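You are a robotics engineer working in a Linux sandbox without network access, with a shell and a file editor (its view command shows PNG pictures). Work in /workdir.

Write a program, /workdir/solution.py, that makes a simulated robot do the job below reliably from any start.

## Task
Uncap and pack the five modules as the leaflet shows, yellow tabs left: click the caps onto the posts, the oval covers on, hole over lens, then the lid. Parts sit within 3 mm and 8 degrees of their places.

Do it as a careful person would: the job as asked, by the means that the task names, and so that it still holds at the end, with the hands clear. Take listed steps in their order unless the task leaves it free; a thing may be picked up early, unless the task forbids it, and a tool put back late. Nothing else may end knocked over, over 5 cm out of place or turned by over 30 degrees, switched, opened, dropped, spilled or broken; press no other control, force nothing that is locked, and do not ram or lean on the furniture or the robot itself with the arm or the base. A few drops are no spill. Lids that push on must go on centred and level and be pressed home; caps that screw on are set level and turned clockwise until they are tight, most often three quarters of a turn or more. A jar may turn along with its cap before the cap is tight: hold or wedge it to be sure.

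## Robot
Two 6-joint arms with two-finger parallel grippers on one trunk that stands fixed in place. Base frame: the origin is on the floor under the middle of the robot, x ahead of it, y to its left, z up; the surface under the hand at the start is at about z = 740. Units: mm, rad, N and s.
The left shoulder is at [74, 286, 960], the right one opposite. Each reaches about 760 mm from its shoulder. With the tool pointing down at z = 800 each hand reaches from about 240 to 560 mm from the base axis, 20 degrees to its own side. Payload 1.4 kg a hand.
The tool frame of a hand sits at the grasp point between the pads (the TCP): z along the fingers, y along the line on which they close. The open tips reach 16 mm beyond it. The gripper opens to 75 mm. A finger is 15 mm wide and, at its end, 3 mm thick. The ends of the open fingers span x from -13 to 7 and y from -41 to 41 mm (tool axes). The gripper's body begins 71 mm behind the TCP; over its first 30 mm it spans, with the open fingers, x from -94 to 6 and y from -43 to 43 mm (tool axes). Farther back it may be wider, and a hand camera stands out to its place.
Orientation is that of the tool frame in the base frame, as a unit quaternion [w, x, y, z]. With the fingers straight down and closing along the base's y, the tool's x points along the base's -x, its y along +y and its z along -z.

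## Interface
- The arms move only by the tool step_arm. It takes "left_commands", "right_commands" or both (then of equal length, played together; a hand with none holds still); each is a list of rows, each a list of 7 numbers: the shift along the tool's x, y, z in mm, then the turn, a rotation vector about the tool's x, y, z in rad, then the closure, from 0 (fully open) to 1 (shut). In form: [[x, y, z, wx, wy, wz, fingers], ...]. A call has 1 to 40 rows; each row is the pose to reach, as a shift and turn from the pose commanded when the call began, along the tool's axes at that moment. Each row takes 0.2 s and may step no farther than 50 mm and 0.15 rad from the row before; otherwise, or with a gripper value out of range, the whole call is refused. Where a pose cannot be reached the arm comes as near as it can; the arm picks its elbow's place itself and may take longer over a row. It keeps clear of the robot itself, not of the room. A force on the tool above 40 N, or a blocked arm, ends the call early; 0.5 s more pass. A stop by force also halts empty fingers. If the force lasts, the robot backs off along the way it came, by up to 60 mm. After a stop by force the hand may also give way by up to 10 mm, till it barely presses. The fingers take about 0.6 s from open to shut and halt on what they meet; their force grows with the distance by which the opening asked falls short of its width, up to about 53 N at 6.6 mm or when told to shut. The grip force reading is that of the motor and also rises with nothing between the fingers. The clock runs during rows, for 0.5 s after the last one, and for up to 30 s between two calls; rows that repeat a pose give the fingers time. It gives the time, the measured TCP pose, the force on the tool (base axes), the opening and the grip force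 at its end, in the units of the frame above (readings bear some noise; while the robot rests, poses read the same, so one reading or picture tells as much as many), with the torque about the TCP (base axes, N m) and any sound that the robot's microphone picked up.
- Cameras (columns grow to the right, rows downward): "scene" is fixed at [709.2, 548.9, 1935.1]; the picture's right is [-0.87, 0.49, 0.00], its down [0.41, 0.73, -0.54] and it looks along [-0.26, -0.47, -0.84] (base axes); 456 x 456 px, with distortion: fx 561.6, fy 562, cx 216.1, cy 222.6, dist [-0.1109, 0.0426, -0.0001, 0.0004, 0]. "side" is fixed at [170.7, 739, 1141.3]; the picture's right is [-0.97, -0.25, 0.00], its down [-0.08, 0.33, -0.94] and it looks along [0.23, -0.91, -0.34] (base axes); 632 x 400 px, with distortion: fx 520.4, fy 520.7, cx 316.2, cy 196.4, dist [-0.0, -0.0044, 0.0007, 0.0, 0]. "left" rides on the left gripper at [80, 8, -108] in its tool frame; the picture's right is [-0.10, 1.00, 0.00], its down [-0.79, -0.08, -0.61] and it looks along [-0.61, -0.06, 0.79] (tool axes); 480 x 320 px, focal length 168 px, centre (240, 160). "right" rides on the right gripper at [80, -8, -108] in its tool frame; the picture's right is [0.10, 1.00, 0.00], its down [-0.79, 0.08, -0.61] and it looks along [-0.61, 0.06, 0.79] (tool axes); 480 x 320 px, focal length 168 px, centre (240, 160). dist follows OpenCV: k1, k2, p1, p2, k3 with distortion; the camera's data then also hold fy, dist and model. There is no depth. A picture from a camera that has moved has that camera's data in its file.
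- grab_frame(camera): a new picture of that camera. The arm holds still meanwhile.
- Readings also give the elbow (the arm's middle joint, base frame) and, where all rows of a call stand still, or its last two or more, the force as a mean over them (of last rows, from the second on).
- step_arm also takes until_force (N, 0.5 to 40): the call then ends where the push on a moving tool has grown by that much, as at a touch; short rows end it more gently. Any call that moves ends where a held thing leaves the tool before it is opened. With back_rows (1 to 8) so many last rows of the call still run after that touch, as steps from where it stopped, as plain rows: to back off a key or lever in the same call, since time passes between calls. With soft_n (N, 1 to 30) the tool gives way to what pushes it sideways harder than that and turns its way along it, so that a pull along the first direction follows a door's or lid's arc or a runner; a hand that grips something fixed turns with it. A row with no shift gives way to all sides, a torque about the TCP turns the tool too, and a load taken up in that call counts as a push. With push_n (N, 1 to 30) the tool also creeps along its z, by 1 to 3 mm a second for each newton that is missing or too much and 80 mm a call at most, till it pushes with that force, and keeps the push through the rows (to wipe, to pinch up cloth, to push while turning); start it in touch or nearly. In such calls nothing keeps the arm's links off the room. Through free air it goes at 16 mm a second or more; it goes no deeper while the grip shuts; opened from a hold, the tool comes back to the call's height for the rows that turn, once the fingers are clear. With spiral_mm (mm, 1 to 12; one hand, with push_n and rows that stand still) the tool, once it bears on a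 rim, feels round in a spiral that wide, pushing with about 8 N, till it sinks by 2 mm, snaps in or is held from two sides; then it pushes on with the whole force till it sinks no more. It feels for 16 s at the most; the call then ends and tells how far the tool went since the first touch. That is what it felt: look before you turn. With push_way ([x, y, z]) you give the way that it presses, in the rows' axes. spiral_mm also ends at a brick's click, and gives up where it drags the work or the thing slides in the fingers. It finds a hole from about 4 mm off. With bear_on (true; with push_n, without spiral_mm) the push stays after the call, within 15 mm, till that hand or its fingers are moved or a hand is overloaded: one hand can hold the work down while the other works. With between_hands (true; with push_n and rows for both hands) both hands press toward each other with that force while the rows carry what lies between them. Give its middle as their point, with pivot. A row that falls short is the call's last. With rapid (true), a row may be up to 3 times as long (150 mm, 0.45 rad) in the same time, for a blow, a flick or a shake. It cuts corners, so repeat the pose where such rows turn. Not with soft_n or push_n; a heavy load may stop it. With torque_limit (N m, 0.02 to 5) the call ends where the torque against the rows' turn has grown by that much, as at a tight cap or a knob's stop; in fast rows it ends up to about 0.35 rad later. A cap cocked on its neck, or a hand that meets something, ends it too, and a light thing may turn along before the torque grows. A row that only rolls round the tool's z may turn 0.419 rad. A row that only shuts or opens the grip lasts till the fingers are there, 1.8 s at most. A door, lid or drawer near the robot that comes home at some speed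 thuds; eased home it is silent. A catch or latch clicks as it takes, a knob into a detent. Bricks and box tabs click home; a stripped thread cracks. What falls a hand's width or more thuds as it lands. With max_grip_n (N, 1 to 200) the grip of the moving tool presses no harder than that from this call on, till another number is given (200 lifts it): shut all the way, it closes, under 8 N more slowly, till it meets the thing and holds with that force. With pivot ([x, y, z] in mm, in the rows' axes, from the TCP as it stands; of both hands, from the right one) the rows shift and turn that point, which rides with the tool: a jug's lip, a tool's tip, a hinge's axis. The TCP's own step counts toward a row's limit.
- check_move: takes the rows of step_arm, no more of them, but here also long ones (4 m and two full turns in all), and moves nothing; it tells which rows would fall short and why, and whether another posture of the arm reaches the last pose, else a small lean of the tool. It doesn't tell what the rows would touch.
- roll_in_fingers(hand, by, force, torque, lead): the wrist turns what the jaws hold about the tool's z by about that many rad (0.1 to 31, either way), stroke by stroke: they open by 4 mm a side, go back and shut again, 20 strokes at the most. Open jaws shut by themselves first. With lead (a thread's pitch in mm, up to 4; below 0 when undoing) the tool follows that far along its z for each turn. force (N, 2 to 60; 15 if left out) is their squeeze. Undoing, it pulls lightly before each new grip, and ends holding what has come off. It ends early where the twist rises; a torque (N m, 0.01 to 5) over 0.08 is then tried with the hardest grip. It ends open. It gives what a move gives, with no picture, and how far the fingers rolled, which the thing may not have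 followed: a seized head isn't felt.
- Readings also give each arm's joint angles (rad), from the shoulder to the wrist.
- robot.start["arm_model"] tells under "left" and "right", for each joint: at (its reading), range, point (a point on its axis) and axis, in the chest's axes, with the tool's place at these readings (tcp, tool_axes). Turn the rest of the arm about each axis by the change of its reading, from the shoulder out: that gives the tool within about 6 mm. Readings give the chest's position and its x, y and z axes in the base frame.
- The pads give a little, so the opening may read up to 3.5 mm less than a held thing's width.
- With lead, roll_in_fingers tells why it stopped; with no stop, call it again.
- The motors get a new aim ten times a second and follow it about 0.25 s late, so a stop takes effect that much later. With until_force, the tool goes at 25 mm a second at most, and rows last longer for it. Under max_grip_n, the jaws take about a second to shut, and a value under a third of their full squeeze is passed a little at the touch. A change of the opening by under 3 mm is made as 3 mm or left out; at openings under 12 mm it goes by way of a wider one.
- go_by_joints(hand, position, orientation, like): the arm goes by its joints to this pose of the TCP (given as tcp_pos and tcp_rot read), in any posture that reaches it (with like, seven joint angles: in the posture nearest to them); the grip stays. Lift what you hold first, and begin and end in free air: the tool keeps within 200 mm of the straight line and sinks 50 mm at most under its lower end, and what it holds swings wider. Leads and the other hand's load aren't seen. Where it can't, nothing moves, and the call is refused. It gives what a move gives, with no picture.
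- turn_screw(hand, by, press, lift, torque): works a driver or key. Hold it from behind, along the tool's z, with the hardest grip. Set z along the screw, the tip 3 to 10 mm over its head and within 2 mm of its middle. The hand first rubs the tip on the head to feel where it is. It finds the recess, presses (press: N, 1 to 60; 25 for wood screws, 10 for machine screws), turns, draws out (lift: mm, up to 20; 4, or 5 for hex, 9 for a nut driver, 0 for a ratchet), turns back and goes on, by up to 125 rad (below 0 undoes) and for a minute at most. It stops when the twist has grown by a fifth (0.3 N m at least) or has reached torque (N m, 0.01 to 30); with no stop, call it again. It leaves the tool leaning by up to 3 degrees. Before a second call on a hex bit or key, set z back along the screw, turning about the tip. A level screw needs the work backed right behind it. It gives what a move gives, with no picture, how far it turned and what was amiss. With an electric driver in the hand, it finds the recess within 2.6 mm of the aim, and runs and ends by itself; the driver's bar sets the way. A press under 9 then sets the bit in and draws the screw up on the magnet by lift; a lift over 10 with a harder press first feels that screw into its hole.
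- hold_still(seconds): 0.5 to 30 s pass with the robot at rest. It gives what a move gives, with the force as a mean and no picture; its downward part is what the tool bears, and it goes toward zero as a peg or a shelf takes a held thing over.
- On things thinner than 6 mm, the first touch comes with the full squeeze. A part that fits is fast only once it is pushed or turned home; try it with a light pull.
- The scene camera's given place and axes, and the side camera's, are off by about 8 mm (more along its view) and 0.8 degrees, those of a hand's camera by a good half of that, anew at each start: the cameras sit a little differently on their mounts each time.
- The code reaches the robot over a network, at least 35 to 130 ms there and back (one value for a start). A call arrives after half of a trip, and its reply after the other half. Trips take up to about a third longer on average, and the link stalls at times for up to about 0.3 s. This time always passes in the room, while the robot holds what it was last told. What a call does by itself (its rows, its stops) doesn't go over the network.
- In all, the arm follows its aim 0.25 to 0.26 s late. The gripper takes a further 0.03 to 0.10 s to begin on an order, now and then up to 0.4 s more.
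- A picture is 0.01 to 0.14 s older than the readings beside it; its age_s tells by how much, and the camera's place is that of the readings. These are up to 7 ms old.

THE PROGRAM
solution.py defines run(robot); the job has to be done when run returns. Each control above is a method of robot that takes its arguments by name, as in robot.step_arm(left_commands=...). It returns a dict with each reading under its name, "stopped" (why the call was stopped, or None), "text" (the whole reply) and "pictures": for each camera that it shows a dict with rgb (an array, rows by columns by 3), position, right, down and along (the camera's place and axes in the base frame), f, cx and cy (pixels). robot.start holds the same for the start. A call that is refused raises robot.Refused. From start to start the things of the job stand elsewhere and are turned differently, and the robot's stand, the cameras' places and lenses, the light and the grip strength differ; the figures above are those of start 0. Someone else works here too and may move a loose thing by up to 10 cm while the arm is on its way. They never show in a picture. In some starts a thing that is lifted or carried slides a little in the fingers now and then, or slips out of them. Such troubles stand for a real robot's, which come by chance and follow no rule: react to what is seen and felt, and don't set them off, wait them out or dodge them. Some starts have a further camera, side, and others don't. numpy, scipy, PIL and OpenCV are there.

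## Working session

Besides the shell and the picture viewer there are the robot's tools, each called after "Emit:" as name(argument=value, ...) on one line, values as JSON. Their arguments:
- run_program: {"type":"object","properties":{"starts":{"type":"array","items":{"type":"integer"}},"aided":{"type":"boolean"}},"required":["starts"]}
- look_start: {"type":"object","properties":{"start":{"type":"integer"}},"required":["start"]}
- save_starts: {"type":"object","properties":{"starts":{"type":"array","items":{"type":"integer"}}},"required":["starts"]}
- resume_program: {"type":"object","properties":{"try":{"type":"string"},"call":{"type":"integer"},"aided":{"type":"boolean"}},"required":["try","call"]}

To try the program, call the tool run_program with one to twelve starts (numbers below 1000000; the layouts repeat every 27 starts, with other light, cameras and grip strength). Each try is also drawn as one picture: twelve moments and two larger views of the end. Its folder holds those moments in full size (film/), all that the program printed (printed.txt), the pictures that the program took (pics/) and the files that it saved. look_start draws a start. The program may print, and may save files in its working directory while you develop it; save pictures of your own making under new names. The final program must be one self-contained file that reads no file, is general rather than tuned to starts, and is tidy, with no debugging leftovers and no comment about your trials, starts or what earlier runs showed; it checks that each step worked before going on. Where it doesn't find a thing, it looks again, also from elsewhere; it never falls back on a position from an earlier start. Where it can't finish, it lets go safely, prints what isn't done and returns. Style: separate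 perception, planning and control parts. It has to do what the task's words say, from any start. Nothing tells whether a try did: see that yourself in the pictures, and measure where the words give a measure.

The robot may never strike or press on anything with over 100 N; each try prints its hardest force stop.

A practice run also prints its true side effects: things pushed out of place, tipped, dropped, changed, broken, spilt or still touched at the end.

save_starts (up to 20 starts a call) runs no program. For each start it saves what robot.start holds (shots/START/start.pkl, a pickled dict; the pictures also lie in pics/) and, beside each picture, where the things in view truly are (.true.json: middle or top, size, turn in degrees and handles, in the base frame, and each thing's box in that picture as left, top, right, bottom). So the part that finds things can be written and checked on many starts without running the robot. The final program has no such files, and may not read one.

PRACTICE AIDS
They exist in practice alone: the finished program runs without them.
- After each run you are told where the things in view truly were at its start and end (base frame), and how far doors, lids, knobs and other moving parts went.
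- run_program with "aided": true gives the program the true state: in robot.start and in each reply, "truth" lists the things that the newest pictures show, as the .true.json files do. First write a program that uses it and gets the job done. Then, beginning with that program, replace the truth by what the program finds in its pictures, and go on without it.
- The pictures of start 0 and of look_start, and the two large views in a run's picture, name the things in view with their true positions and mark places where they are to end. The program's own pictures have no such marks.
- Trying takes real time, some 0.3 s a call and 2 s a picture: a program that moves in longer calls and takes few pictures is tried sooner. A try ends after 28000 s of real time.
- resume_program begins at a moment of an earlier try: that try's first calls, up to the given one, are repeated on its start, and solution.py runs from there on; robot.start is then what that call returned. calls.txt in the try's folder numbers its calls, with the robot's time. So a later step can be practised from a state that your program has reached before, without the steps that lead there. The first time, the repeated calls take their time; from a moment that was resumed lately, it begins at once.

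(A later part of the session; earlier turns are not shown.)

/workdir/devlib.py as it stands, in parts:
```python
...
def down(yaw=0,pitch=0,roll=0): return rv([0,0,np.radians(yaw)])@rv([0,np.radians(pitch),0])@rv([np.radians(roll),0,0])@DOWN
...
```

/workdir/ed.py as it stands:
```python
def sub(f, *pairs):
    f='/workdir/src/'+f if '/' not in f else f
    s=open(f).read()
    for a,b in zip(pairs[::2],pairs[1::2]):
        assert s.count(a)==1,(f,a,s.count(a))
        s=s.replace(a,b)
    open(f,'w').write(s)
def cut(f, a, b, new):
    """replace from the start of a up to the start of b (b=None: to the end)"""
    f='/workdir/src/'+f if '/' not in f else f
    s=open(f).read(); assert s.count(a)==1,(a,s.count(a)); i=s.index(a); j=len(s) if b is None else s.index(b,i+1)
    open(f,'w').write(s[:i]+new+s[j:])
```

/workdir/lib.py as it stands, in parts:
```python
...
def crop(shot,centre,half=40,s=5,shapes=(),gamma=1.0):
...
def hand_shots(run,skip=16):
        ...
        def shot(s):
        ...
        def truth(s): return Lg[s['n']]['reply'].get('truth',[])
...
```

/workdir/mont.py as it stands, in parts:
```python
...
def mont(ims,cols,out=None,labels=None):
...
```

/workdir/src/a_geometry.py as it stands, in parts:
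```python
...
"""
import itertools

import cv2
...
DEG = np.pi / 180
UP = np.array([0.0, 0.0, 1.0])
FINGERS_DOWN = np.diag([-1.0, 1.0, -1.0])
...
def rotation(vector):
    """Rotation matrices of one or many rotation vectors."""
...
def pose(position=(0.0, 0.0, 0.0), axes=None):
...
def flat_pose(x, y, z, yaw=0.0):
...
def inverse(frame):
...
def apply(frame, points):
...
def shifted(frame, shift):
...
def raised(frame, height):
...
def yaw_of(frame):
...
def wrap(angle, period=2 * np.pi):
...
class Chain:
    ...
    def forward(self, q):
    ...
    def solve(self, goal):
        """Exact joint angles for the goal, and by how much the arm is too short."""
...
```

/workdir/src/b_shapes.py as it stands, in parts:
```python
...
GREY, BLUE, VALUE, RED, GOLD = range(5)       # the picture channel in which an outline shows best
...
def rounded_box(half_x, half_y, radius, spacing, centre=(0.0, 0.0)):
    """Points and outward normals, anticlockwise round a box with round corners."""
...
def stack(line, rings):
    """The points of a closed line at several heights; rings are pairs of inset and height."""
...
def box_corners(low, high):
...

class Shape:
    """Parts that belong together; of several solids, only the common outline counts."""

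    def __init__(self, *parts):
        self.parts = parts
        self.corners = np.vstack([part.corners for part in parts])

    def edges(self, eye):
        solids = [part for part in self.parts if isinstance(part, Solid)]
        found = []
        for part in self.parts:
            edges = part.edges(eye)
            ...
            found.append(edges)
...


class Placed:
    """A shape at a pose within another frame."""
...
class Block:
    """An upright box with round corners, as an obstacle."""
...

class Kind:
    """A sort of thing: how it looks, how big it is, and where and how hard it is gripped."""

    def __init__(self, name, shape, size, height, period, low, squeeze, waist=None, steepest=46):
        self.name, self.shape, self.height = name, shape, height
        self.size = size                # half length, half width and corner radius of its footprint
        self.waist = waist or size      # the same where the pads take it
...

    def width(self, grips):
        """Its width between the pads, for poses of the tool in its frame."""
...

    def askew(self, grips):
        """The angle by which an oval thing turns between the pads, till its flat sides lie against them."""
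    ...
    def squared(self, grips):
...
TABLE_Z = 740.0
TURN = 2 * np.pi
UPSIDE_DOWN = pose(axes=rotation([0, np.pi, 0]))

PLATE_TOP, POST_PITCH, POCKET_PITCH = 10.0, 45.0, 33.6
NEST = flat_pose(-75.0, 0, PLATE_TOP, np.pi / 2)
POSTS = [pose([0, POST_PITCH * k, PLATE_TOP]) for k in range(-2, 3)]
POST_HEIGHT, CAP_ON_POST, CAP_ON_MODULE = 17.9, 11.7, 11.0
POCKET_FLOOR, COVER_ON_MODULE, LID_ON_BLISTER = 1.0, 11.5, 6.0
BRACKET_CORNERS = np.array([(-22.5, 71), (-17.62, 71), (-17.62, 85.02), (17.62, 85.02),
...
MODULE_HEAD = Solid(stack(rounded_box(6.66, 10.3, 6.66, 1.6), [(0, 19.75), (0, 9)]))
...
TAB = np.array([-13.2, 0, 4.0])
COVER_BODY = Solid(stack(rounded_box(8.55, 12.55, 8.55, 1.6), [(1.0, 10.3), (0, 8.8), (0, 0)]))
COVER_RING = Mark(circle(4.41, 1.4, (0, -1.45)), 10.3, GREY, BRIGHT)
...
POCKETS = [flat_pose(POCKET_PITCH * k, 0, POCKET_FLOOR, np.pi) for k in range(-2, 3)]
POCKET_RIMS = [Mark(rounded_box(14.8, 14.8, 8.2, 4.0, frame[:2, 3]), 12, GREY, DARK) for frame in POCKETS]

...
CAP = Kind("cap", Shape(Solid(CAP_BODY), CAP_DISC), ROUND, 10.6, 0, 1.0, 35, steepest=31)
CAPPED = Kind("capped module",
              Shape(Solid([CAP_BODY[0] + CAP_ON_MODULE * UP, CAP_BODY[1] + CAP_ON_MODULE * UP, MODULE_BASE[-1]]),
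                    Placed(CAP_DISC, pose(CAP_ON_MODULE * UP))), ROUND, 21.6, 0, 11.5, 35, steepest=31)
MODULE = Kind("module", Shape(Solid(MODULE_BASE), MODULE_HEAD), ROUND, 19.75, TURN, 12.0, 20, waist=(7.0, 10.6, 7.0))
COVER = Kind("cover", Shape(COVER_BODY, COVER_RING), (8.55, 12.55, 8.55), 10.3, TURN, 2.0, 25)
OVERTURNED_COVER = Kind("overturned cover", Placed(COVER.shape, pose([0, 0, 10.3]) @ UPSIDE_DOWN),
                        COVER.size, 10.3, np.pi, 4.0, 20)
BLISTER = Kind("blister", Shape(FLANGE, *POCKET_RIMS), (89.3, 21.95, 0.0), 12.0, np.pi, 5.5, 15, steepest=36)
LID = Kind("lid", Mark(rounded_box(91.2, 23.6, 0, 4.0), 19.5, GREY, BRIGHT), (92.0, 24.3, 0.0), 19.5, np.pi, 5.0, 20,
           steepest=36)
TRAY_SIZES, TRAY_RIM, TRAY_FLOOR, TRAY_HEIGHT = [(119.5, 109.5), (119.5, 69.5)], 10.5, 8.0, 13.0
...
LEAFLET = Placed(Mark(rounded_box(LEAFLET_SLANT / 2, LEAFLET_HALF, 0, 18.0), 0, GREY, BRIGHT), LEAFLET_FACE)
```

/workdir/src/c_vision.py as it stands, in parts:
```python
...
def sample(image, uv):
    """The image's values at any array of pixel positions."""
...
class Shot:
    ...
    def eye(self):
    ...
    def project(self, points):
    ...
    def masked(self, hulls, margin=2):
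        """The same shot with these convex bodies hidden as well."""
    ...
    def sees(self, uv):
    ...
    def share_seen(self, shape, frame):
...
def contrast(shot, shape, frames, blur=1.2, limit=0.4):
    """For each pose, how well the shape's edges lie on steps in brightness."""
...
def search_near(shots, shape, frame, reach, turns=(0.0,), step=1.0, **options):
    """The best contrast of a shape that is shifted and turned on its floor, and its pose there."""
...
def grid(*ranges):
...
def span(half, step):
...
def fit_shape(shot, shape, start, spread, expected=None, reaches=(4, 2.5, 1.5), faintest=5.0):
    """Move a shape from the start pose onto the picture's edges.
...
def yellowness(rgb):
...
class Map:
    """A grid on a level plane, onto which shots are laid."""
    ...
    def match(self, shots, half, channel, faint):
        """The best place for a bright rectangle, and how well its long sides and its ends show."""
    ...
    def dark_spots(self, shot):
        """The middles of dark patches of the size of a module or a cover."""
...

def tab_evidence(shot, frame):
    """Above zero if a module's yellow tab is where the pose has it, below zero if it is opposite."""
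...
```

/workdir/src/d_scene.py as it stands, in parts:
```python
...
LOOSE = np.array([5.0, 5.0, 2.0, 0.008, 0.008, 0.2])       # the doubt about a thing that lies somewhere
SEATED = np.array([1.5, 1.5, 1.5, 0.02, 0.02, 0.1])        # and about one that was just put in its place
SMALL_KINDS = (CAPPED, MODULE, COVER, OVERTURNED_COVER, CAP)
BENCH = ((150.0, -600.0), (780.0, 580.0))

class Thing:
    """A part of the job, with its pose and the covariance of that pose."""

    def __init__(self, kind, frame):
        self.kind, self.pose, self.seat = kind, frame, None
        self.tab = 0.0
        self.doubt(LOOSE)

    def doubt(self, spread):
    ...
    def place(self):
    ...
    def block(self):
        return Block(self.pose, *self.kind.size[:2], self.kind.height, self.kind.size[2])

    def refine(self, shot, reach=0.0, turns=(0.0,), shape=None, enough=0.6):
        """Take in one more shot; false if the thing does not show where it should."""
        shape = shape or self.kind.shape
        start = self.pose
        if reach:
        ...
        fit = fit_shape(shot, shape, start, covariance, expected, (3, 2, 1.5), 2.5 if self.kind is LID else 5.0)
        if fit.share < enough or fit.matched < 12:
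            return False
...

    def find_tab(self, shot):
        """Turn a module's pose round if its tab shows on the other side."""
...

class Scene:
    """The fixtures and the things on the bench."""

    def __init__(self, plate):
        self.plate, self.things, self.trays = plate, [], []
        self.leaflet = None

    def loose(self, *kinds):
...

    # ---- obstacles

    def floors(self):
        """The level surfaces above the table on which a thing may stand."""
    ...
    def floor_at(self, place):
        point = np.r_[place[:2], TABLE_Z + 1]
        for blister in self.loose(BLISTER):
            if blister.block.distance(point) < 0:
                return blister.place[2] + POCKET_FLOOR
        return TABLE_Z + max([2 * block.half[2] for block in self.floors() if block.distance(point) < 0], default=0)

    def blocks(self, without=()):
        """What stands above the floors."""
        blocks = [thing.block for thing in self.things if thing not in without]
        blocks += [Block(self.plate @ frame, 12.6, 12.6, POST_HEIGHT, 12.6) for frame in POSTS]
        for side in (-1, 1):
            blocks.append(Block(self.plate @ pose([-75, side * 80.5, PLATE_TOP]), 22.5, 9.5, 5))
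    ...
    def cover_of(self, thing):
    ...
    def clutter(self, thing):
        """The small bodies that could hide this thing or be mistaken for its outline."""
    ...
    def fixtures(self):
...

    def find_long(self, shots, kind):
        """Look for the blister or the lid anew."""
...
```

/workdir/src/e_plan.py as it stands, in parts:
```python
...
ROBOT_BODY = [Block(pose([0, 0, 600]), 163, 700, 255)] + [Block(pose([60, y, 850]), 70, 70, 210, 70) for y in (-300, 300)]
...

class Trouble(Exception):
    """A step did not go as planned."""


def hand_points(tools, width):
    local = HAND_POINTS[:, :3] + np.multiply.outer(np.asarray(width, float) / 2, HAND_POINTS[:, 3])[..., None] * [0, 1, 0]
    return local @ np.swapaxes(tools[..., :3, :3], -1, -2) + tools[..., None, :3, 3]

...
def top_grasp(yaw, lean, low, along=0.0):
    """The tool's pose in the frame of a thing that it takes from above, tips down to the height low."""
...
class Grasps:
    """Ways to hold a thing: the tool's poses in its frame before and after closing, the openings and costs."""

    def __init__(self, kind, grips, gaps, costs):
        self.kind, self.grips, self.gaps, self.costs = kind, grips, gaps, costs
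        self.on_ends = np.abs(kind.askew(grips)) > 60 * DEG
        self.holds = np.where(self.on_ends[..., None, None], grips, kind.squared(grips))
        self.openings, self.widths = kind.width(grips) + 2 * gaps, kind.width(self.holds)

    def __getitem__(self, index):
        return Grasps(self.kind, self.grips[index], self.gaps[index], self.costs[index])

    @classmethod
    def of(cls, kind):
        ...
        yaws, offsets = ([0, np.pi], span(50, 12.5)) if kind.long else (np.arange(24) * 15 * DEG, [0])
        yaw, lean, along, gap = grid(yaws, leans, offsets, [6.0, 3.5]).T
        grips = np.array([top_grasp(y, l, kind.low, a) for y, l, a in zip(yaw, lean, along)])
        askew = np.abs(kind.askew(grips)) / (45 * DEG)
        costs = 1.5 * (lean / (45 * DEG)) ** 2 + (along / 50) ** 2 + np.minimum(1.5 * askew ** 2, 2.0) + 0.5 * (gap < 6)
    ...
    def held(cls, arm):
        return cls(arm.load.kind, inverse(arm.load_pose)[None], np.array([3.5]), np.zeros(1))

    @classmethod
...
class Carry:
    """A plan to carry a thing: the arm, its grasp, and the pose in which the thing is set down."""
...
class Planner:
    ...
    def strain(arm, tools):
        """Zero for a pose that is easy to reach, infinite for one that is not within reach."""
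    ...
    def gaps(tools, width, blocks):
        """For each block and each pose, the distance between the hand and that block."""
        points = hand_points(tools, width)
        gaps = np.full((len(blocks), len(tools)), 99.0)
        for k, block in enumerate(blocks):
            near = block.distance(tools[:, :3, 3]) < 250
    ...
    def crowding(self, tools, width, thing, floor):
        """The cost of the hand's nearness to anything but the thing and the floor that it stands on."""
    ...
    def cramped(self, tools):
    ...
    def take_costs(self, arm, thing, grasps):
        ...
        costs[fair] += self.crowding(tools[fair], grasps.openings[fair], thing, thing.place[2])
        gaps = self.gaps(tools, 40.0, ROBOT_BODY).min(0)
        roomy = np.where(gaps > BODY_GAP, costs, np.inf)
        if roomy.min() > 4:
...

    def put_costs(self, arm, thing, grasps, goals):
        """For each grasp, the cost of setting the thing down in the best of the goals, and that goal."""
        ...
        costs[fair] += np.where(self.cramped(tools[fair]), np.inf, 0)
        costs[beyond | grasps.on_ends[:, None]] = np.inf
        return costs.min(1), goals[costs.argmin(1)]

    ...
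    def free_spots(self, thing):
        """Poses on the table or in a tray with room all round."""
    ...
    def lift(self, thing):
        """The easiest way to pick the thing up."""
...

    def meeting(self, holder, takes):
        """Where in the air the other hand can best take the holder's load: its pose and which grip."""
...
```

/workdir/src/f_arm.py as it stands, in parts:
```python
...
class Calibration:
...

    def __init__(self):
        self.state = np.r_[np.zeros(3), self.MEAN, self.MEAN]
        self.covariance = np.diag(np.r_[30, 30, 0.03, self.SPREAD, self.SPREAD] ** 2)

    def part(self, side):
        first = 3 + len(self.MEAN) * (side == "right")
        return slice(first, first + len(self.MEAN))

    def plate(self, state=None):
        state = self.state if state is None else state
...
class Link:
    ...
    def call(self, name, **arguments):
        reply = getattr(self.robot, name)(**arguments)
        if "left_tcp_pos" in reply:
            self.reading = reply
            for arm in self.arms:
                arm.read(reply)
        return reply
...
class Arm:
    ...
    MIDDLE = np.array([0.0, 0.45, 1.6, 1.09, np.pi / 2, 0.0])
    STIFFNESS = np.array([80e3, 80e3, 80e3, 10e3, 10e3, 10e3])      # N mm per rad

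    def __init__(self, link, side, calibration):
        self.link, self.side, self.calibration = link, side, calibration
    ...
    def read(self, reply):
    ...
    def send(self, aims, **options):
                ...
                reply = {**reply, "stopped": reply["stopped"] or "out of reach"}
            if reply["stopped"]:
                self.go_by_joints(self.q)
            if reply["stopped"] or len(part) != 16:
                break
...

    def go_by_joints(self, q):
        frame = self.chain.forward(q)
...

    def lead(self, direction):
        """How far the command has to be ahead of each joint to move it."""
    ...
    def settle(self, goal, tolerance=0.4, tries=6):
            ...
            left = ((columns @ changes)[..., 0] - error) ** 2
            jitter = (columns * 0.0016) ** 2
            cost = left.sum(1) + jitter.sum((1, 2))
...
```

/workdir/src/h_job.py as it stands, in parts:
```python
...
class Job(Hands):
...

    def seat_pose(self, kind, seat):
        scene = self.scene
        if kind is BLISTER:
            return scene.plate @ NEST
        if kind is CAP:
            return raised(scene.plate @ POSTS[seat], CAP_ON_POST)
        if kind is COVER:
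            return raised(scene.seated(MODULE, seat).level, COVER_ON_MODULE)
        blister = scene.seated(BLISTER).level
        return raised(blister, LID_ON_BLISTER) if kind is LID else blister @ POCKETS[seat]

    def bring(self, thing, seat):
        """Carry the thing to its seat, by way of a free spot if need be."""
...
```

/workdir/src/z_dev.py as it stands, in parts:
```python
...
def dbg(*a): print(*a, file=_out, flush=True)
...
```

View /workdir/v/a.png

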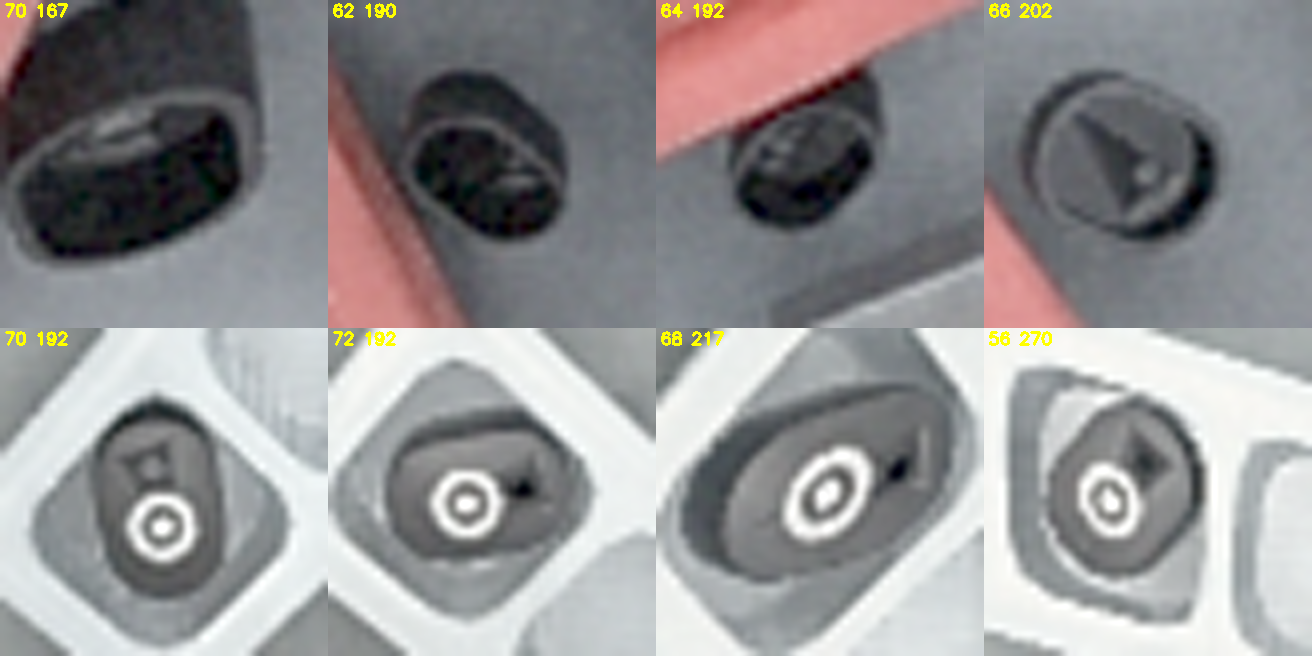

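```bash
cd /workdir && cp -r src src_bak1 && cat > ed1.py <<'E'
from ed import *
# ---------------- shapes
sub('b_shapes.py',
'''class Shape:
    """Parts that belong together;''','''class Sunk(Solid):
    """A body in a pocket. The pocket is dark, so the outline shows only against the flange."""

    def __init__(self, corners, flange):
        super().__init__(corners, 70)
        self.flange = flange

    def outline(self, eye):
        points, tangents = super().outline(eye)
        behind = eye + (points - eye) * (eye[2] - self.flange) / (eye[2] - points[:, 2:])
        keep = (Block(np.eye(4), POCKET_HALF, POCKET_HALF, 40, 8.2).distance(behind + UP) > 1.5) & (points[:, 2] > self.flange)
        return points[keep], tangents[keep]


class Shape:
    """Parts that belong together;''',
'''class Kind:
    """A sort of thing: how it looks, how big it is, and where and how hard it is gripped."""

    def __init__(self, name, shape, size, height, period, low, squeeze, waist=None, steepest=46):
        self.name, self.shape, self.height = name, shape, height
''','''class Hollowed(Block):
    """A block with others cut out of it."""

    def __init__(self, block, hollows):
        self.block, self.hollows = block, hollows

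    def distance(self, points):
        return np.max([self.block.distance(points)] + [-hollow.distance(points) for hollow in self.hollows], axis=0)


class Kind:
    """A sort of thing: how it looks, how big it is, and where and how hard it is gripped."""

    def __init__(self, name, shape, size, height, period, low, squeeze, waist=None, steepest=46, seated=None):
        self.name, self.shape, self.height = name, shape, height
        self.seated = seated or shape   # how it looks in its seat
''',
'PLATE_TOP, POST_PITCH, POCKET_PITCH = 10.0, 45.0, 33.6','PLATE_TOP, POST_PITCH, POCKET_PITCH, POCKET_HALF = 10.0, 45.0, 33.6, 14.8',
'1.0, 11.5, 6.0','1.0, 12.0, 6.0',
'rounded_box(14.8, 14.8, 8.2, 4.0','rounded_box(POCKET_HALF, POCKET_HALF, 8.2, 4.0',
'''19.75, TURN, 12.0, 20, waist=(7.0, 10.6, 7.0))''','''19.75, TURN, 12.0, 20, waist=(7.0, 10.6, 7.0),
              seated=Sunk(MODULE_HEAD.corners, 11.0))''',
'''10.3, TURN, 2.0, 25)''','''10.3, TURN, 2.5, 45,
             seated=Shape(Sunk(COVER_BODY.corners, -1.0), COVER_RING))''',
'UPSIDE_DOWN = pose(axes=rotation([0, np.pi, 0]))','HALF_TURN = flat_pose(0, 0, 0, np.pi)\nCOVER_FLIP = pose([0, 0, 10.3], rotation([0, np.pi, 0]))',
'Placed(COVER.shape, pose([0, 0, 10.3]) @ UPSIDE_DOWN),\n                        COVER.size, 10.3, np.pi, 4.0, 20)','Placed(COVER.shape, COVER_FLIP), COVER.size, 10.3, np.pi, 4.0, 30)')
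# ---------------- vision
cut('c_vision.py','def tab_evidence',None,'''def match(shot, shape, start):
    """How well a small thing that stands near this pose shows, and its fit."""
    fit = fit_shape(shot, shape, start, [3, 3, 1, 1e-3, 1e-3, 0.3], reaches=(2, 1.5))
    return contrast(shot, shape, fit.pose[None], blur=0.6, limit=0.6)[0] * fit.share, fit


def tab_evidence(shot, frame):
    """Above zero if a module's yellow tab is where the pose has it, below zero if it is opposite."""
    evidence = 0.0
    for sense in (1, -1):
        points = apply(frame, (TAB + grid(span(1.5, 1.5), span(4.5, 1.5), span(3, 1.5))) * [sense, sense, 1])
        ray = shot.eye - points.mean(0)
        uv = shot.project(points)
        if -sense * frame[:3, 0] @ ray > -0.05 * np.linalg.norm(ray) and shot.sees(uv).mean() > 0.7:
            evidence += sense * np.clip(np.percentile(yellowness(sample(shot.rgb, uv)), 90) - 0.22, -0.1, 0.3)
    return evidence


def ring_evidence(shot, frame):
    """The same for a cover, whose white ring lies off its middle, away from the hole."""
    outline = fit_shape(shot, COVER_BODY, frame, [2, 2, 1, 1e-3, 1e-3, 0.1], reaches=(2, 1.5))
    rings = contrast(shot, COVER_RING, np.array([outline.pose, outline.pose @ HALF_TURN]), blur=0.6, limit=1.0)
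    return (rings[0] - rings[1]) * outline.share


FRONT_EVIDENCE = {MODULE: tab_evidence, COVER: ring_evidence}
''')
E
python ed1.py && cat > t3.py <<'E'
from lib import *
import time
KINDS=(CAPPED,MODULE,COVER,OVERTURNED_COVER,CAP)
def scores(shot,frame):
    out={}
    for kind in KINDS:
        turns=np.arange(0,np.pi if kind.period else 1e-3,20*DEG)
        shape=COVER_BODY if kind is COVER else kind.shape
        start=search_near([shot],shape,frame,7.5,turns,1.5,blur=.8)[1]
        c=[match(shot,kind.shape,start@t) for t in ([np.eye(4),HALF_TURN] if kind is COVER else [np.eye(4)])]
        s,f=max(c,key=lambda p:p[0]); out[kind]=(s,f)
    return out
for run,st in (('018_start1',1),('018_start2',2),('018_start7',7),('018_start10',10),('018_start22',22)):
    S=hand_shots(run); T=truth(st); print(run)
    for t in T:
        if not t['name'].startswith(('oval','sample')): continue
        c=np.array(t['centre'],float); fr=flat_pose(c[0],c[1],t['foot_top_z'][0])
        V=sorted([s for e,s in S if s.share_seen(CAPPED.shape,fr)>.9],key=lambda s:np.linalg.norm(s.eye-c))[:3]
        if not V: print('  unseen',c); continue
        R=[scores(s,fr) for s in V]
        ring=[contrast(s,COVER_RING,r[COVER][1].pose[None],blur=.6,limit=1.)[0] for s,r in zip(V,R)]
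        ev=[ring_evidence(s,r[COVER][1].pose@(HALF_TURN if abs(wrap(yaw_of(r[COVER][1].pose)-t['yaw']*DEG))>1.57 else np.eye(4))) for s,r in zip(V,R)]
        if t['name'].startswith('oval') or t is [u for u in T if u['name'].startswith('sample')][0]: print('  ',t['name'][:4],t['tilt'],np.array([np.mean([r[k][0] for r in R]) for k in KINDS]),'ring',np.array(ring),'ev',np.array(ev))
E
python t3.py
```

```text
018_start1
   oval 180 [0.04 0.09 0.19 0.38 0.07] ring [ 0.05 -0.   -0.02] ev [ 0.18  0.01 -0.08]
   oval 0 [0.01 0.04 0.2  0.19 0.02] ring [0.   0.96 0.13] ev [ 0.    0.84 -0.02]
   oval 0 [0.07 0.12 0.38 0.4  0.14] ring [0.9  0.1  0.58] ev [0.77 0.   0.48]
   oval 0 [0.04 0.08 0.58 0.54 0.09] ring [0.87 0.85 0.75] ev [0.69 0.67 0.66]
   oval 0 [0.04 0.1  0.56 0.55 0.17] ring [0.64 0.74 0.73] ev [0.36 0.37 0.28]
   samp 0 [0.26 0.27 0.13 0.24 0.17] ring [ 0.06  0.19 -0.23] ev [ 0.   -0.03  0.05]
018_start2
   oval 0 [0.05 0.09 0.58 0.58 0.19] ring [0.88 0.8  0.68] ev [0.71 0.6  0.21]
   oval 0 [0.07 0.15 0.6  0.6  0.14] ring [0.85 0.79 0.87] ev [0.74 0.67 0.72]
   oval 0 [0.06 0.14 0.6  0.6  0.14] ring [0.9  0.81 0.88] ev [0.72 0.61 0.74]
   oval 0 [0.07 0.15 0.59 0.59 0.12] ring [0.79 0.85 0.7 ] ev [0.67 0.71 0.61]
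   oval 0 [0.09 0.17 0.5  0.47 0.12] ring [0.84 0.76 0.8 ] ev [0.71 0.64 0.61]
   samp 0 [0.25 0.23 0.19 0.14 0.15] ring [0.06 0.21 0.45] ev [-0.03 -0.09 -0.02]
018_start7
   oval 0 [0.06 0.12 0.6  0.6  0.14] ring [0.86 0.89 0.68] ev [0.73 0.76 0.54]
   oval 0 [0.09 0.19 0.55 0.55 0.26] ring [0.74 0.58 0.63] ev [0.49 0.32 0.22]
   oval 0 [0.08 0.16 0.58 0.58 0.21] ring [0.78 0.75 0.81] ev [0.49 0.52 0.32]
   oval 0 [0.12 0.2  0.6  0.59 0.17] ring [0.9  0.73 0.7 ] ev [0.82 0.67 0.4 ]
   oval 0 [0.05 0.12 0.58 0.57 0.11] ring [0.89 0.88 0.81] ev [0.7  0.71 0.57]
   samp 0 [0.31 0.31 0.14 0.16 0.21] ring [0.08 0.1  0.29] ev [-0.05  0.04 -0.06]
018_start10
   oval 0 [0.04 0.06 0.44 0.43 0.12] ring [0.46 0.48] ev [-0.09 -0.01]
   oval 0 [0.03 0.08 0.51 0.49 0.13] ring [0.54 0.52 0.6 ] ev [0.27 0.36 0.47]
   oval 0 [0.03 0.06 0.52 0.51 0.15] ring [0.55 0.47 0.57] ev [0.29 0.07 0.28]
   oval 0 [0.04 0.09 0.41 0.36 0.07] ring [0.5  0.55 0.47] ev [0.36 0.39 0.23]
   oval 0 [0.03 0.06 0.47 0.43 0.09] ring [0.57 0.54 0.56] ev [0.37 0.3  0.32]
   samp 0 [0.41 0.33 0.2  0.27 0.24] ring [0.23 0.01 0.45] ev [ 0.18 -0.02  0.14]
018_start22
   oval 0 [0.04 0.07 0.49 0.43 0.11] ring [0.51 0.59 0.56] ev [0.31 0.38 0.4 ]
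   oval 0 [0.03 0.07 0.53 0.46 0.1 ] ring [0.72 0.63 0.66] ev [0.62 0.43 0.58]
   oval 0 [0.05 0.08 0.49 0.43 0.11] ring [0.54 0.59 0.66] ev [0.18 0.17 0.46]
   oval 0 [0.04 0.07 0.55 0.5  0.07] ring [0.72 0.67 0.65] ev [0.55 0.48 0.55]
   oval 0 [0.05 0.16 0.53 0.49 0.1 ] ring [0.62 0.66 0.67] ev [0.5  0.51 0.58]
   samp 0 [0.46 0.3  0.18 0.26 0.25] ring [0.13 0.21 0.31] ev [ 0.03  0.01 -0.09]
```

```bash
cd /workdir && cat > t4.py <<'E'
exec(open('t3.py').read().split("for run,st")[0])
ims=[];lab=[]
for run,st,name,idx in (('018_start1',1,'sample',0),('018_start1',1,'oval',1),('018_start2',2,'sample',0),('018_start2',2,'sample',2),('018_start7',7,'sample',0),('018_start22',22,'sample',0)):
    S=hand_shots(run); t=[t for t in truth(st) if t['name'].startswith(name)][idx]
    c=np.array(t['centre'],float); fr=flat_pose(c[0],c[1],t['foot_top_z'][0]); k=CAPPED if name=='sample' else COVER
    for s in sorted([s for e,s in S if s.share_seen(CAPPED.shape,fr)>.9],key=lambda s:np.linalg.norm(s.eye-c))[:3]:
        sc,f=scores(s,fr)[k]; ims.append(crop(s,s.project(c),21,6,[(k.shape,f.pose)],gamma=.55)); lab.append('%.2f %.2f %s'%(sc,f.share,(f.pose-fr)[:3,3].round(1)))
mont(ims,6,'v/a.png',lab)
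E
python t4.py
```

```text
(no output)
```

View /workdir/v/a.png

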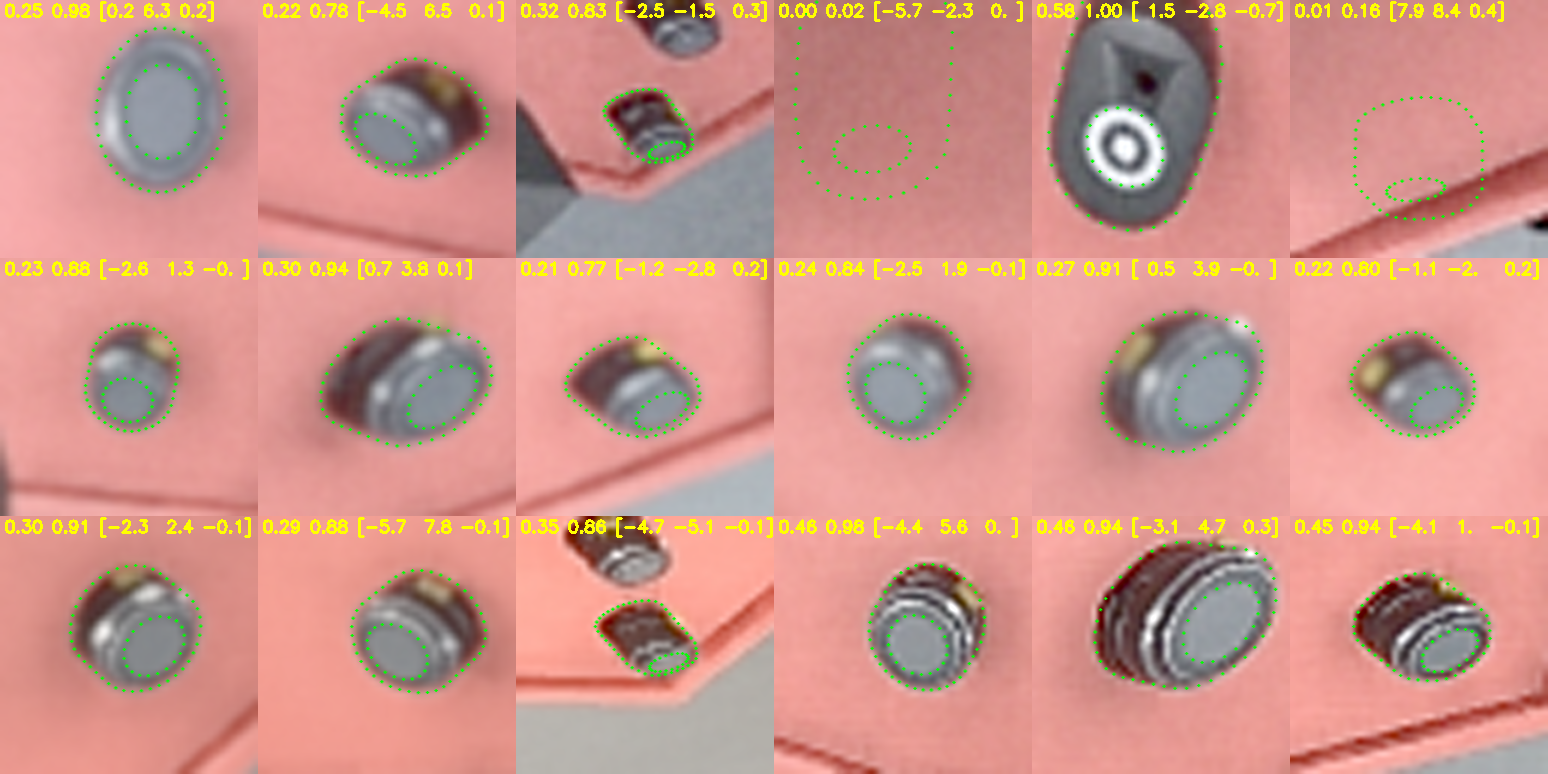

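```bash
cd /workdir && cat > ed2.py <<'E'
from ed import *
sub('c_vision.py','''limit=0.6)[0] * fit.share, fit''','''limit=0.6)[0] * fit.share ** 2, fit''')
sub('d_scene.py',
'''SMALL_KINDS = (CAPPED, MODULE, COVER, OVERTURNED_COVER, CAP)
''','''SMALL_KINDS = (CAPPED, MODULE, CAP, COVER, OVERTURNED_COVER)
''',
'''    def __init__(self, kind, frame):
        self.kind, self.pose, self.seat = kind, frame, None
        self.tab = 0.0
        self.doubt(LOOSE)
''','''    def __init__(self, kind, frame, kinds=None, score=1.0):
        self.kind, self.pose, self.seat = kind, frame, None
        self.kinds, self.score = kinds or (kind,), score    # what it may yet turn out to be, and how well it showed
        self.front = 0.0                                    # the evidence that it faces as the pose has it
        self.failures = 0
        self.doubt(LOOSE)
''',
'''        return Block(self.pose, *self.kind.size[:2], self.kind.height, self.kind.size[2])
''','''        block = Block(self.pose, *self.kind.size[:2], self.kind.height, self.kind.size[2])
        if self.kind is BLISTER:
            return Hollowed(block, [Block(self.pose @ frame, POCKET_HALF, POCKET_HALF, 40, 8.2) for frame in POCKETS])
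        return block

    def lies_in(self, blister):
        return blister is not self and (np.abs(apply(inverse(blister.pose), self.place)[:2]) < blister.kind.size[:2]).all()
''',
'''        shape = shape or self.kind.shape
''','''        shape = shape or (self.kind.shape if self.seat is None else self.kind.seated)
''',
'fit.matched < 12','fit.matched < 8')
cut('d_scene.py','    def find_tab(self','class Scene','''    def find_front(self, shot):
        """Turn the pose of a module or a cover round if the thing proves to face the other way."""
        if self.kind in FRONT_EVIDENCE:
            self.front += FRONT_EVIDENCE[self.kind](shot, self.pose)
        if self.front < 0:
            self.pose, self.front = self.pose @ HALF_TURN, -self.front
            spin = np.diag([-1, -1, 1, -1, -1, 1])
            self.covariance = spin @ self.covariance @ spin


''')
sub('d_scene.py',
'''    def __init__(self, plate):
        self.plate, self.things, self.trays = plate, [], []
        self.leaflet = None
''','''    def __init__(self):
        self.plate, self.leaflet, self.things, self.trays = None, None, [], []

    def count(self, *kinds):
        return sum(thing.kind in kinds for thing in self.things)

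    def forget(self, *things):
        self.things = [thing for thing in self.things if thing not in things]
''',
'''    # ---- obstacles
''','''    def seat_pose(self, kind, seat):
        if kind is BLISTER:
            return self.plate @ NEST
        if kind is CAP:
            return raised(self.plate @ POSTS[seat], CAP_ON_POST)
        if kind is COVER:
            return raised(pose(self.seated(MODULE, seat).place, self.seat_pose(MODULE, seat)[:3, :3]), COVER_ON_MODULE)
        blister = self.seated(BLISTER).level
        return raised(blister, LID_ON_BLISTER) if kind is LID else blister @ POCKETS[seat]

    # ---- obstacles
''',
'''        point = np.r_[place[:2], TABLE_Z + 1]
        for blister in self.loose(BLISTER):
            if blister.block.distance(point) < 0:
                return blister.place[2] + POCKET_FLOOR
''','''        point = np.r_[place[:2], TABLE_Z + 1]
        for blister in self.things:
            if blister.kind is BLISTER and Thing(CAP, pose(point)).lies_in(blister):
                return blister.place[2] + POCKET_FLOOR
''',
'''        """What stands above the floors."""
''','''        """What stands above the floors."""
        if self.plate is None:
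            return []
''')
cut('d_scene.py','    def find_long(self',None,'''    def confirm(self, shots):
        """Forget the loose things that do not show where they were."""
        for thing in self.loose(BLISTER, LID, *SMALL_KINDS):
            thing.doubt(LOOSE)
            views = [shot.masked(self.clutter(thing), 1) for shot in self.nearest(shots, thing.pose)]
            if not any(thing.refine(shot, 5, enough=0.7) for shot in views):
                self.forget(thing)

    @staticmethod
    def nearest(shots, frame):
        """The three closest shots with a free view of this place."""
        return sorted((shot for shot in shots if shot.share_seen(CAPPED.shape, frame) > 0.9),
                      key=lambda shot: np.linalg.norm(shot.eye - frame[:3, 3]))[:3]

    def find_long(self, shots, kind):
        """Look for the blister or the lid."""
        hulls = self.fixtures() + [self.cover_of(thing) for thing in self.things]
        hulls += [apply(frame, box_corners((-x, -y, 0), (x, y, TRAY_HEIGHT))) for frame, (x, y) in self.trays]
        shots = [shot.masked(hulls, 1) for shot in shots]
        ground = Map((90, BENCH[0][1]), (640, 250), TABLE_Z + kind.height)
        score, frame = ground.match(shots, kind.size[:2], GREY, 0.15 if kind is BLISTER else 0.008)
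        dbg('   long', kind.name, '%.2f' % score)  # DEV
        if score > 0.15:
            self.things.append(Thing(kind, frame))

    def find_small(self, shots, wanted):
        """Look for modules, caps and covers; wanted tells how many of each kind are missing."""
        kinds, ground = tuple(kind for kind in wanted if wanted[kind] > 0), Map(*BENCH, TABLE_Z + 14)
        hulls = [apply(self.leaflet, LEAFLET.corners)] if self.leaflet is not None else []
        shots = [shot.masked(hulls) for shot in shots]
        taken = [thing.place for thing in self.things if not thing.kind.long] + [(self.plate @ post)[:3, 3] for post in POSTS]
        tried, found = [], []
        for spot in (spot for shot in shots[::-1] if kinds for spot in ground.dark_spots(shot)):
            if all(np.hypot(*(spot - other)[:2]) > gap for others, gap in ((taken, 17), (tried, 5)) for other in others):
                tried.append(spot)
                frame = flat_pose(*spot[:2], self.floor_at(spot))
                thing = self.identify(self.nearest(shots, frame), frame, kinds)
                if thing and all(np.hypot(*(thing.place - other)[:2]) > 15 for other in taken):
                    found.append(thing)
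                    taken.append(thing.place)
        for kind in kinds:
            alike = [thing for thing in found if kind is (COVER if thing.kind is OVERTURNED_COVER else thing.kind)]
            dbg('   found', kind.name, np.array([t.score for t in alike]), 'of', len(tried))  # DEV
            self.things += sorted(alike, key=lambda thing: -thing.score)[:wanted[kind]]

    def identify(self, shots, frame, kinds, reach=9.0):
        """The small thing of one of these kinds that shows best near the frame, or None."""
        best = None
        for kind in kinds if shots else ():
            shape = COVER_BODY if kind is COVER else kind.shape
            turns = np.arange(0, np.pi if kind.period else 1e-3, 20 * DEG)
            starts = [search_near([shot], shape, frame, reach, turns, 1.5, blur=0.8)[1] for shot in shots]
            scores, fits = zip(*[match(shot, shape, flat_pose(*start[:2, 3], self.floor_at(start[:3, 3]), yaw_of(start)))
                                 for shot, start in zip(shots, starts)])
            fit = fits[int(np.argmax(scores))]
            if np.mean(scores) > (best.score if best else 0.12) and fit.share > 0.72:
                rings = [contrast(shot, COVER_RING, np.array([each.pose, each.pose @ HALF_TURN]), blur=0.6, limit=1.0).max()
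                         for shot, each in zip(shots, fits)]
                best = Thing(OVERTURNED_COVER if kind is COVER and max(rings) < 0.28 else kind, fit.pose, kinds, np.mean(scores))
                best.find_front(shots[int(np.argmax(scores))])
        return best
''')
# ---------------- planner
sub('e_plan.py',
'''class Trouble(Exception):
    """A step did not go as planned."""
''','''class Trouble(Exception):
    """A step did not go as planned."""


class Lost(Trouble):
    """A thing is no longer where it was thought to be."""
''',
'''        return cls(arm.load.kind, inverse(arm.load_pose)[None], np.array([3.5]), np.zeros(1))
''','''        grasps = cls(arm.load.kind, inverse(arm.load_pose)[None], np.array([3.5]), np.zeros(1))
        grasps.holds = grasps.grips
        return grasps
''',
'''        self.on_ends = np.abs(kind.askew(grips)) > 60 * DEG
        self.holds = np.where(self.on_ends[..., None, None], grips, kind.squared(grips))
        self.openings, self.widths = kind.width(grips) + 2 * gaps, kind.width(self.holds)

    def __getitem__(self, index):
        return Grasps(self.kind, self.grips[index], self.gaps[index], self.costs[index])
''','''        on_ends = np.abs(kind.askew(grips)) > 60 * DEG
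        self.holds = np.where(on_ends[..., None, None], grips, kind.squared(grips)) if holds is None else holds
        self.openings, self.widths = kind.width(grips) + 2 * gaps, kind.width(self.holds)

    def __getitem__(self, index):
        return Grasps(self.kind, self.grips[index], self.gaps[index], self.costs[index], self.holds[index])
''',
'def __init__(self, kind, grips, gaps, costs):','def __init__(self, kind, grips, gaps, costs, holds=None):',
'''        grasps = cls(arm.load.kind, inverse(arm.load_pose)[None], np.array([3.5]), np.zeros(1))
        grasps.holds = grasps.grips
        return grasps
''','''        grips = inverse(arm.load_pose)[None]
        return cls(arm.load.kind, grips, np.array([3.5]), np.zeros(1), grips)

    @classmethod
    def touching(cls, kind, steepest):
        """Poses in which the shut finger tips stand on the middle of the thing's top."""
        yaw, bearing, tilt = grid(np.arange(12) * 30 * DEG, np.arange(12) * 30 * DEG, np.arange(0, steepest, 15 * DEG)).T
        yaw, bearing, tilt = (values[(tilt > 0) | (bearing == 0)] for values in (yaw, bearing, tilt))
        axes = rotation(tilt[:, None] * np.column_stack([np.cos(bearing), np.sin(bearing), 0 * tilt])) @ rotation(np.outer(yaw, UP)) @ FINGERS_DOWN
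        tips = np.column_stack([7 * np.clip(-10 * axes[:, 2, 0], -1, 1), 2 * np.clip(-10 * axes[:, 2, 1], -1, 1), 16 + 0 * tilt])
        grasps = cls(kind, pose(kind.height * UP - (axes @ tips[..., None])[..., 0], axes), 0 * tilt, 2 * tilt ** 2)
        grasps.gaps = -kind.width(grasps.grips) / 2
        return grasps[:]
''',
'''        yaw, lean, along, gap = grid(yaws, leans, offsets, [6.0, 3.5]).T''','''        yaw, lean, along, gap = grid(yaws, leans, offsets, [6.0, 3.0]).T''',
'''        grips = np.array([top_grasp(y, l, kind.low, a) for y, l, a in zip(yaw, lean, along)])
''','''        grips = np.array([top_grasp(y, l, kind.low, a) for y, l, a in zip(yaw, lean, along)])
''')
cut('e_plan.py','        gaps = self.gaps(tools, 40.0, ROBOT_BODY).min(0)\n        roomy','    def put_costs','''        return np.where(self.cramped(tools), np.inf, costs)

''')
sub('e_plan.py',
'''        costs[beyond | grasps.on_ends[:, None]] = np.inf
''','''        costs[beyond | (np.abs(thing.kind.askew(grasps.holds)) > 6 * DEG)[:, None]] = np.inf
''',
'''    def meeting(self, holder, takes):''','''    def parking(self, arm):
        """The nearest free spot on which the arm can set its load down."""
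        thing, grasps = arm.load, Grasps.held(arm)
        spots, narrow = self.free_spots(thing)
        turns = np.array([0, np.pi]) if thing.kind.long else np.arange(0, TURN, 20 * DEG)
        frames = (spots[:, None] @ pose(axes=rotation(turns[:, None] * UP))).reshape(-1, 4, 4)
        tools = frames @ grasps.holds[0]
        costs = np.repeat(narrow, len(turns)) + self.strain(arm, tools) + np.linalg.norm((tools - arm.tool)[:, :3] @ [50, 0, 0, 1], axis=1) / 200
        good = np.argsort(costs)[:100]
        costs = costs[good] + self.crowding(tools[good], grasps.widths[0] + 7, thing, TABLE_Z) + np.where(self.cramped(tools[good]), np.inf, 0)
        if not np.isfinite(costs).any():
            raise Trouble(f"there is no room to set the {thing.kind.name} down")
        return frames[good[costs.argmin()]]

    def touch_spot(self, arm, goal):
        """A bare place on or before the plate, where the load can be stood for a moment, or None."""
        places = apply(self.scene.plate, grid([-37.0, -135.0], span(100, 11.25), [0]))
        frames = pose([[*place[:2], self.scene.floor_at(place)] for place in places], goal[:3, :3])
        tools, blocks = frames @ inverse(arm.load_pose), self.scene.blocks([arm.load])
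        outline = apply(frames, stack(rounded_box(*arm.load.kind.size, 4.0), [(0, 2)])[0])
        room = np.min([block.distance(outline).min(-1) for block in blocks + self.scene.floors()[:-1]], axis=0)
        costs = self.strain(arm, tools) + self.crowding(tools, arm.width, arm.load, TABLE_Z + PLATE_TOP)
        costs += np.maximum(1 - room / 8, 0) + np.linalg.norm((frames - goal)[:, :3, 3], axis=1) / 100
        costs[(room < 2.5) | self.cramped(tools)] = np.inf
        return frames[costs.argmin()] if costs.min() < 6 else None

    def touch(self, thing, shifts=(np.zeros(3),), steepest=31 * DEG):
        """The best way to set the finger tips on the thing's top, and to slide it by one of these shifts."""
        grasps, best = Grasps.touching(thing.kind, steepest), Carry()
        for arm in (arm for arm in self.arms if arm.load is None):
            costs = self.take_costs(arm, thing, grasps)
            for shift in shifts:
                tools = shifted(thing.level, shift) @ grasps.grips
                total = np.where(self.cramped(tools), np.inf, costs + self.strain(arm, tools))
                if total.min() < best.cost:
                    best = Carry(total.min(), arm, grasps[total.argmin()], shifted(thing.level, shift))
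        return best

    def slide(self, thing):
        """A way to draw a thing that no hand can take to where one can."""
        outline = apply(thing.level, stack(rounded_box(*thing.kind.size, 6.0), [(0, 2)])[0])
        blocks, options = self.scene.blocks([thing]) + self.scene.floors(), []
        for bearing, length in grid(np.arange(16) * TURN / 16, [45, 90]):
            shift = length * np.array([np.cos(bearing), np.sin(bearing), 0])
            way = outline + np.linspace(0, 1, 12)[:, None, None] * shift
            room = np.min([block.distance(way).min(-1) for block in blocks], axis=0)
            if room.min() > min(room[0], 6) - 1 and way[-1, :, 0].min() > min(outline[:, 0].min(), 180):
                before, thing.pose = thing.pose, shifted(thing.pose, shift)
                options.append((self.lift(thing).cost + length / 150, shift))
                thing.pose = before
        options = sorted((option for option in options if np.isfinite(option[0])), key=lambda option: option[0])
        return self.touch(thing, [shift for cost, shift in options if cost < options[0][0] + 0.5], 46 * DEG)

    def meeting(self, holder, takes):''',
'''        gaps = np.full((len(blocks), len(tools)), 99.0)
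''','''        gaps = np.full((len(blocks), len(tools)), 99.0)
''')
# ---------------- arm
sub('f_arm.py',
'''        reply = getattr(self.robot, name)(**arguments)
''','''        try:
            reply = getattr(self.robot, name)(**arguments)
        except self.robot.Refused as refusal:
            raise Trouble(f"the robot refused {name}: {refusal}") from None
''',
'''            if reply["stopped"]:
                self.go_by_joints(self.q)
''','''            if reply["stopped"]:
                self.regain_command()
''')
cut('f_arm.py','    def go_by_joints','    def lead(self','''    def regain_command(self):
        """After a stop it is unknown what the joints are told: give them a whole pose, here or near by."""
        self.aim_q = self.q.copy()
        for shift in ([0, 0, 0], [10, 0, 10], [25, 0, 25], [50, 0, 50]):
            frame = shifted(self.chain.forward(self.q), shift)
            x, y, z, w = Rotation.from_matrix(frame[:3, :3]).as_quat()
            with contextlib.suppress(Trouble):
                self.link.call("go_by_joints", hand=self.side, position=frame[:3, 3].tolist(), orientation=[w, x, y, z])
                self.aim_q = self.chain.solve(frame)[0]
                break

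''')
sub('a_geometry.py','import itertools\n','import contextlib\nimport itertools\n')
sub('f_arm.py',
'''    STIFFNESS = np.array([80e3, 80e3, 80e3, 10e3, 10e3, 10e3])      # N mm per rad
''','''    STIFFNESS = np.array([80e3, 80e3, 80e3, 10e3, 10e3, 10e3])      # N mm per rad
    SCATTER = np.array([1.5, 2, 2, 5, 4, 4]) * 1e-3                 # by how much a joint misses its mark
''',
'jitter = (columns * 0.0016) ** 2','jitter = (columns * self.SCATTER * 0.6) ** 2')
E
python ed2.py && grep -n "go_by_joints\|clears_body\|on_ends\|UPSIDE" src/*.py
```

```text
src/e_plan.py:58:        on_ends = np.abs(kind.askew(grips)) > 60 * DEG
src/e_plan.py:59:        self.holds = np.where(on_ends[..., None, None], grips, kind.squared(grips)) if holds is None else holds
src/f_arm.py:221:                self.link.call("go_by_joints", hand=self.side, position=frame[:3, 3].tolist(), orientation=[w, x, y, z])
```

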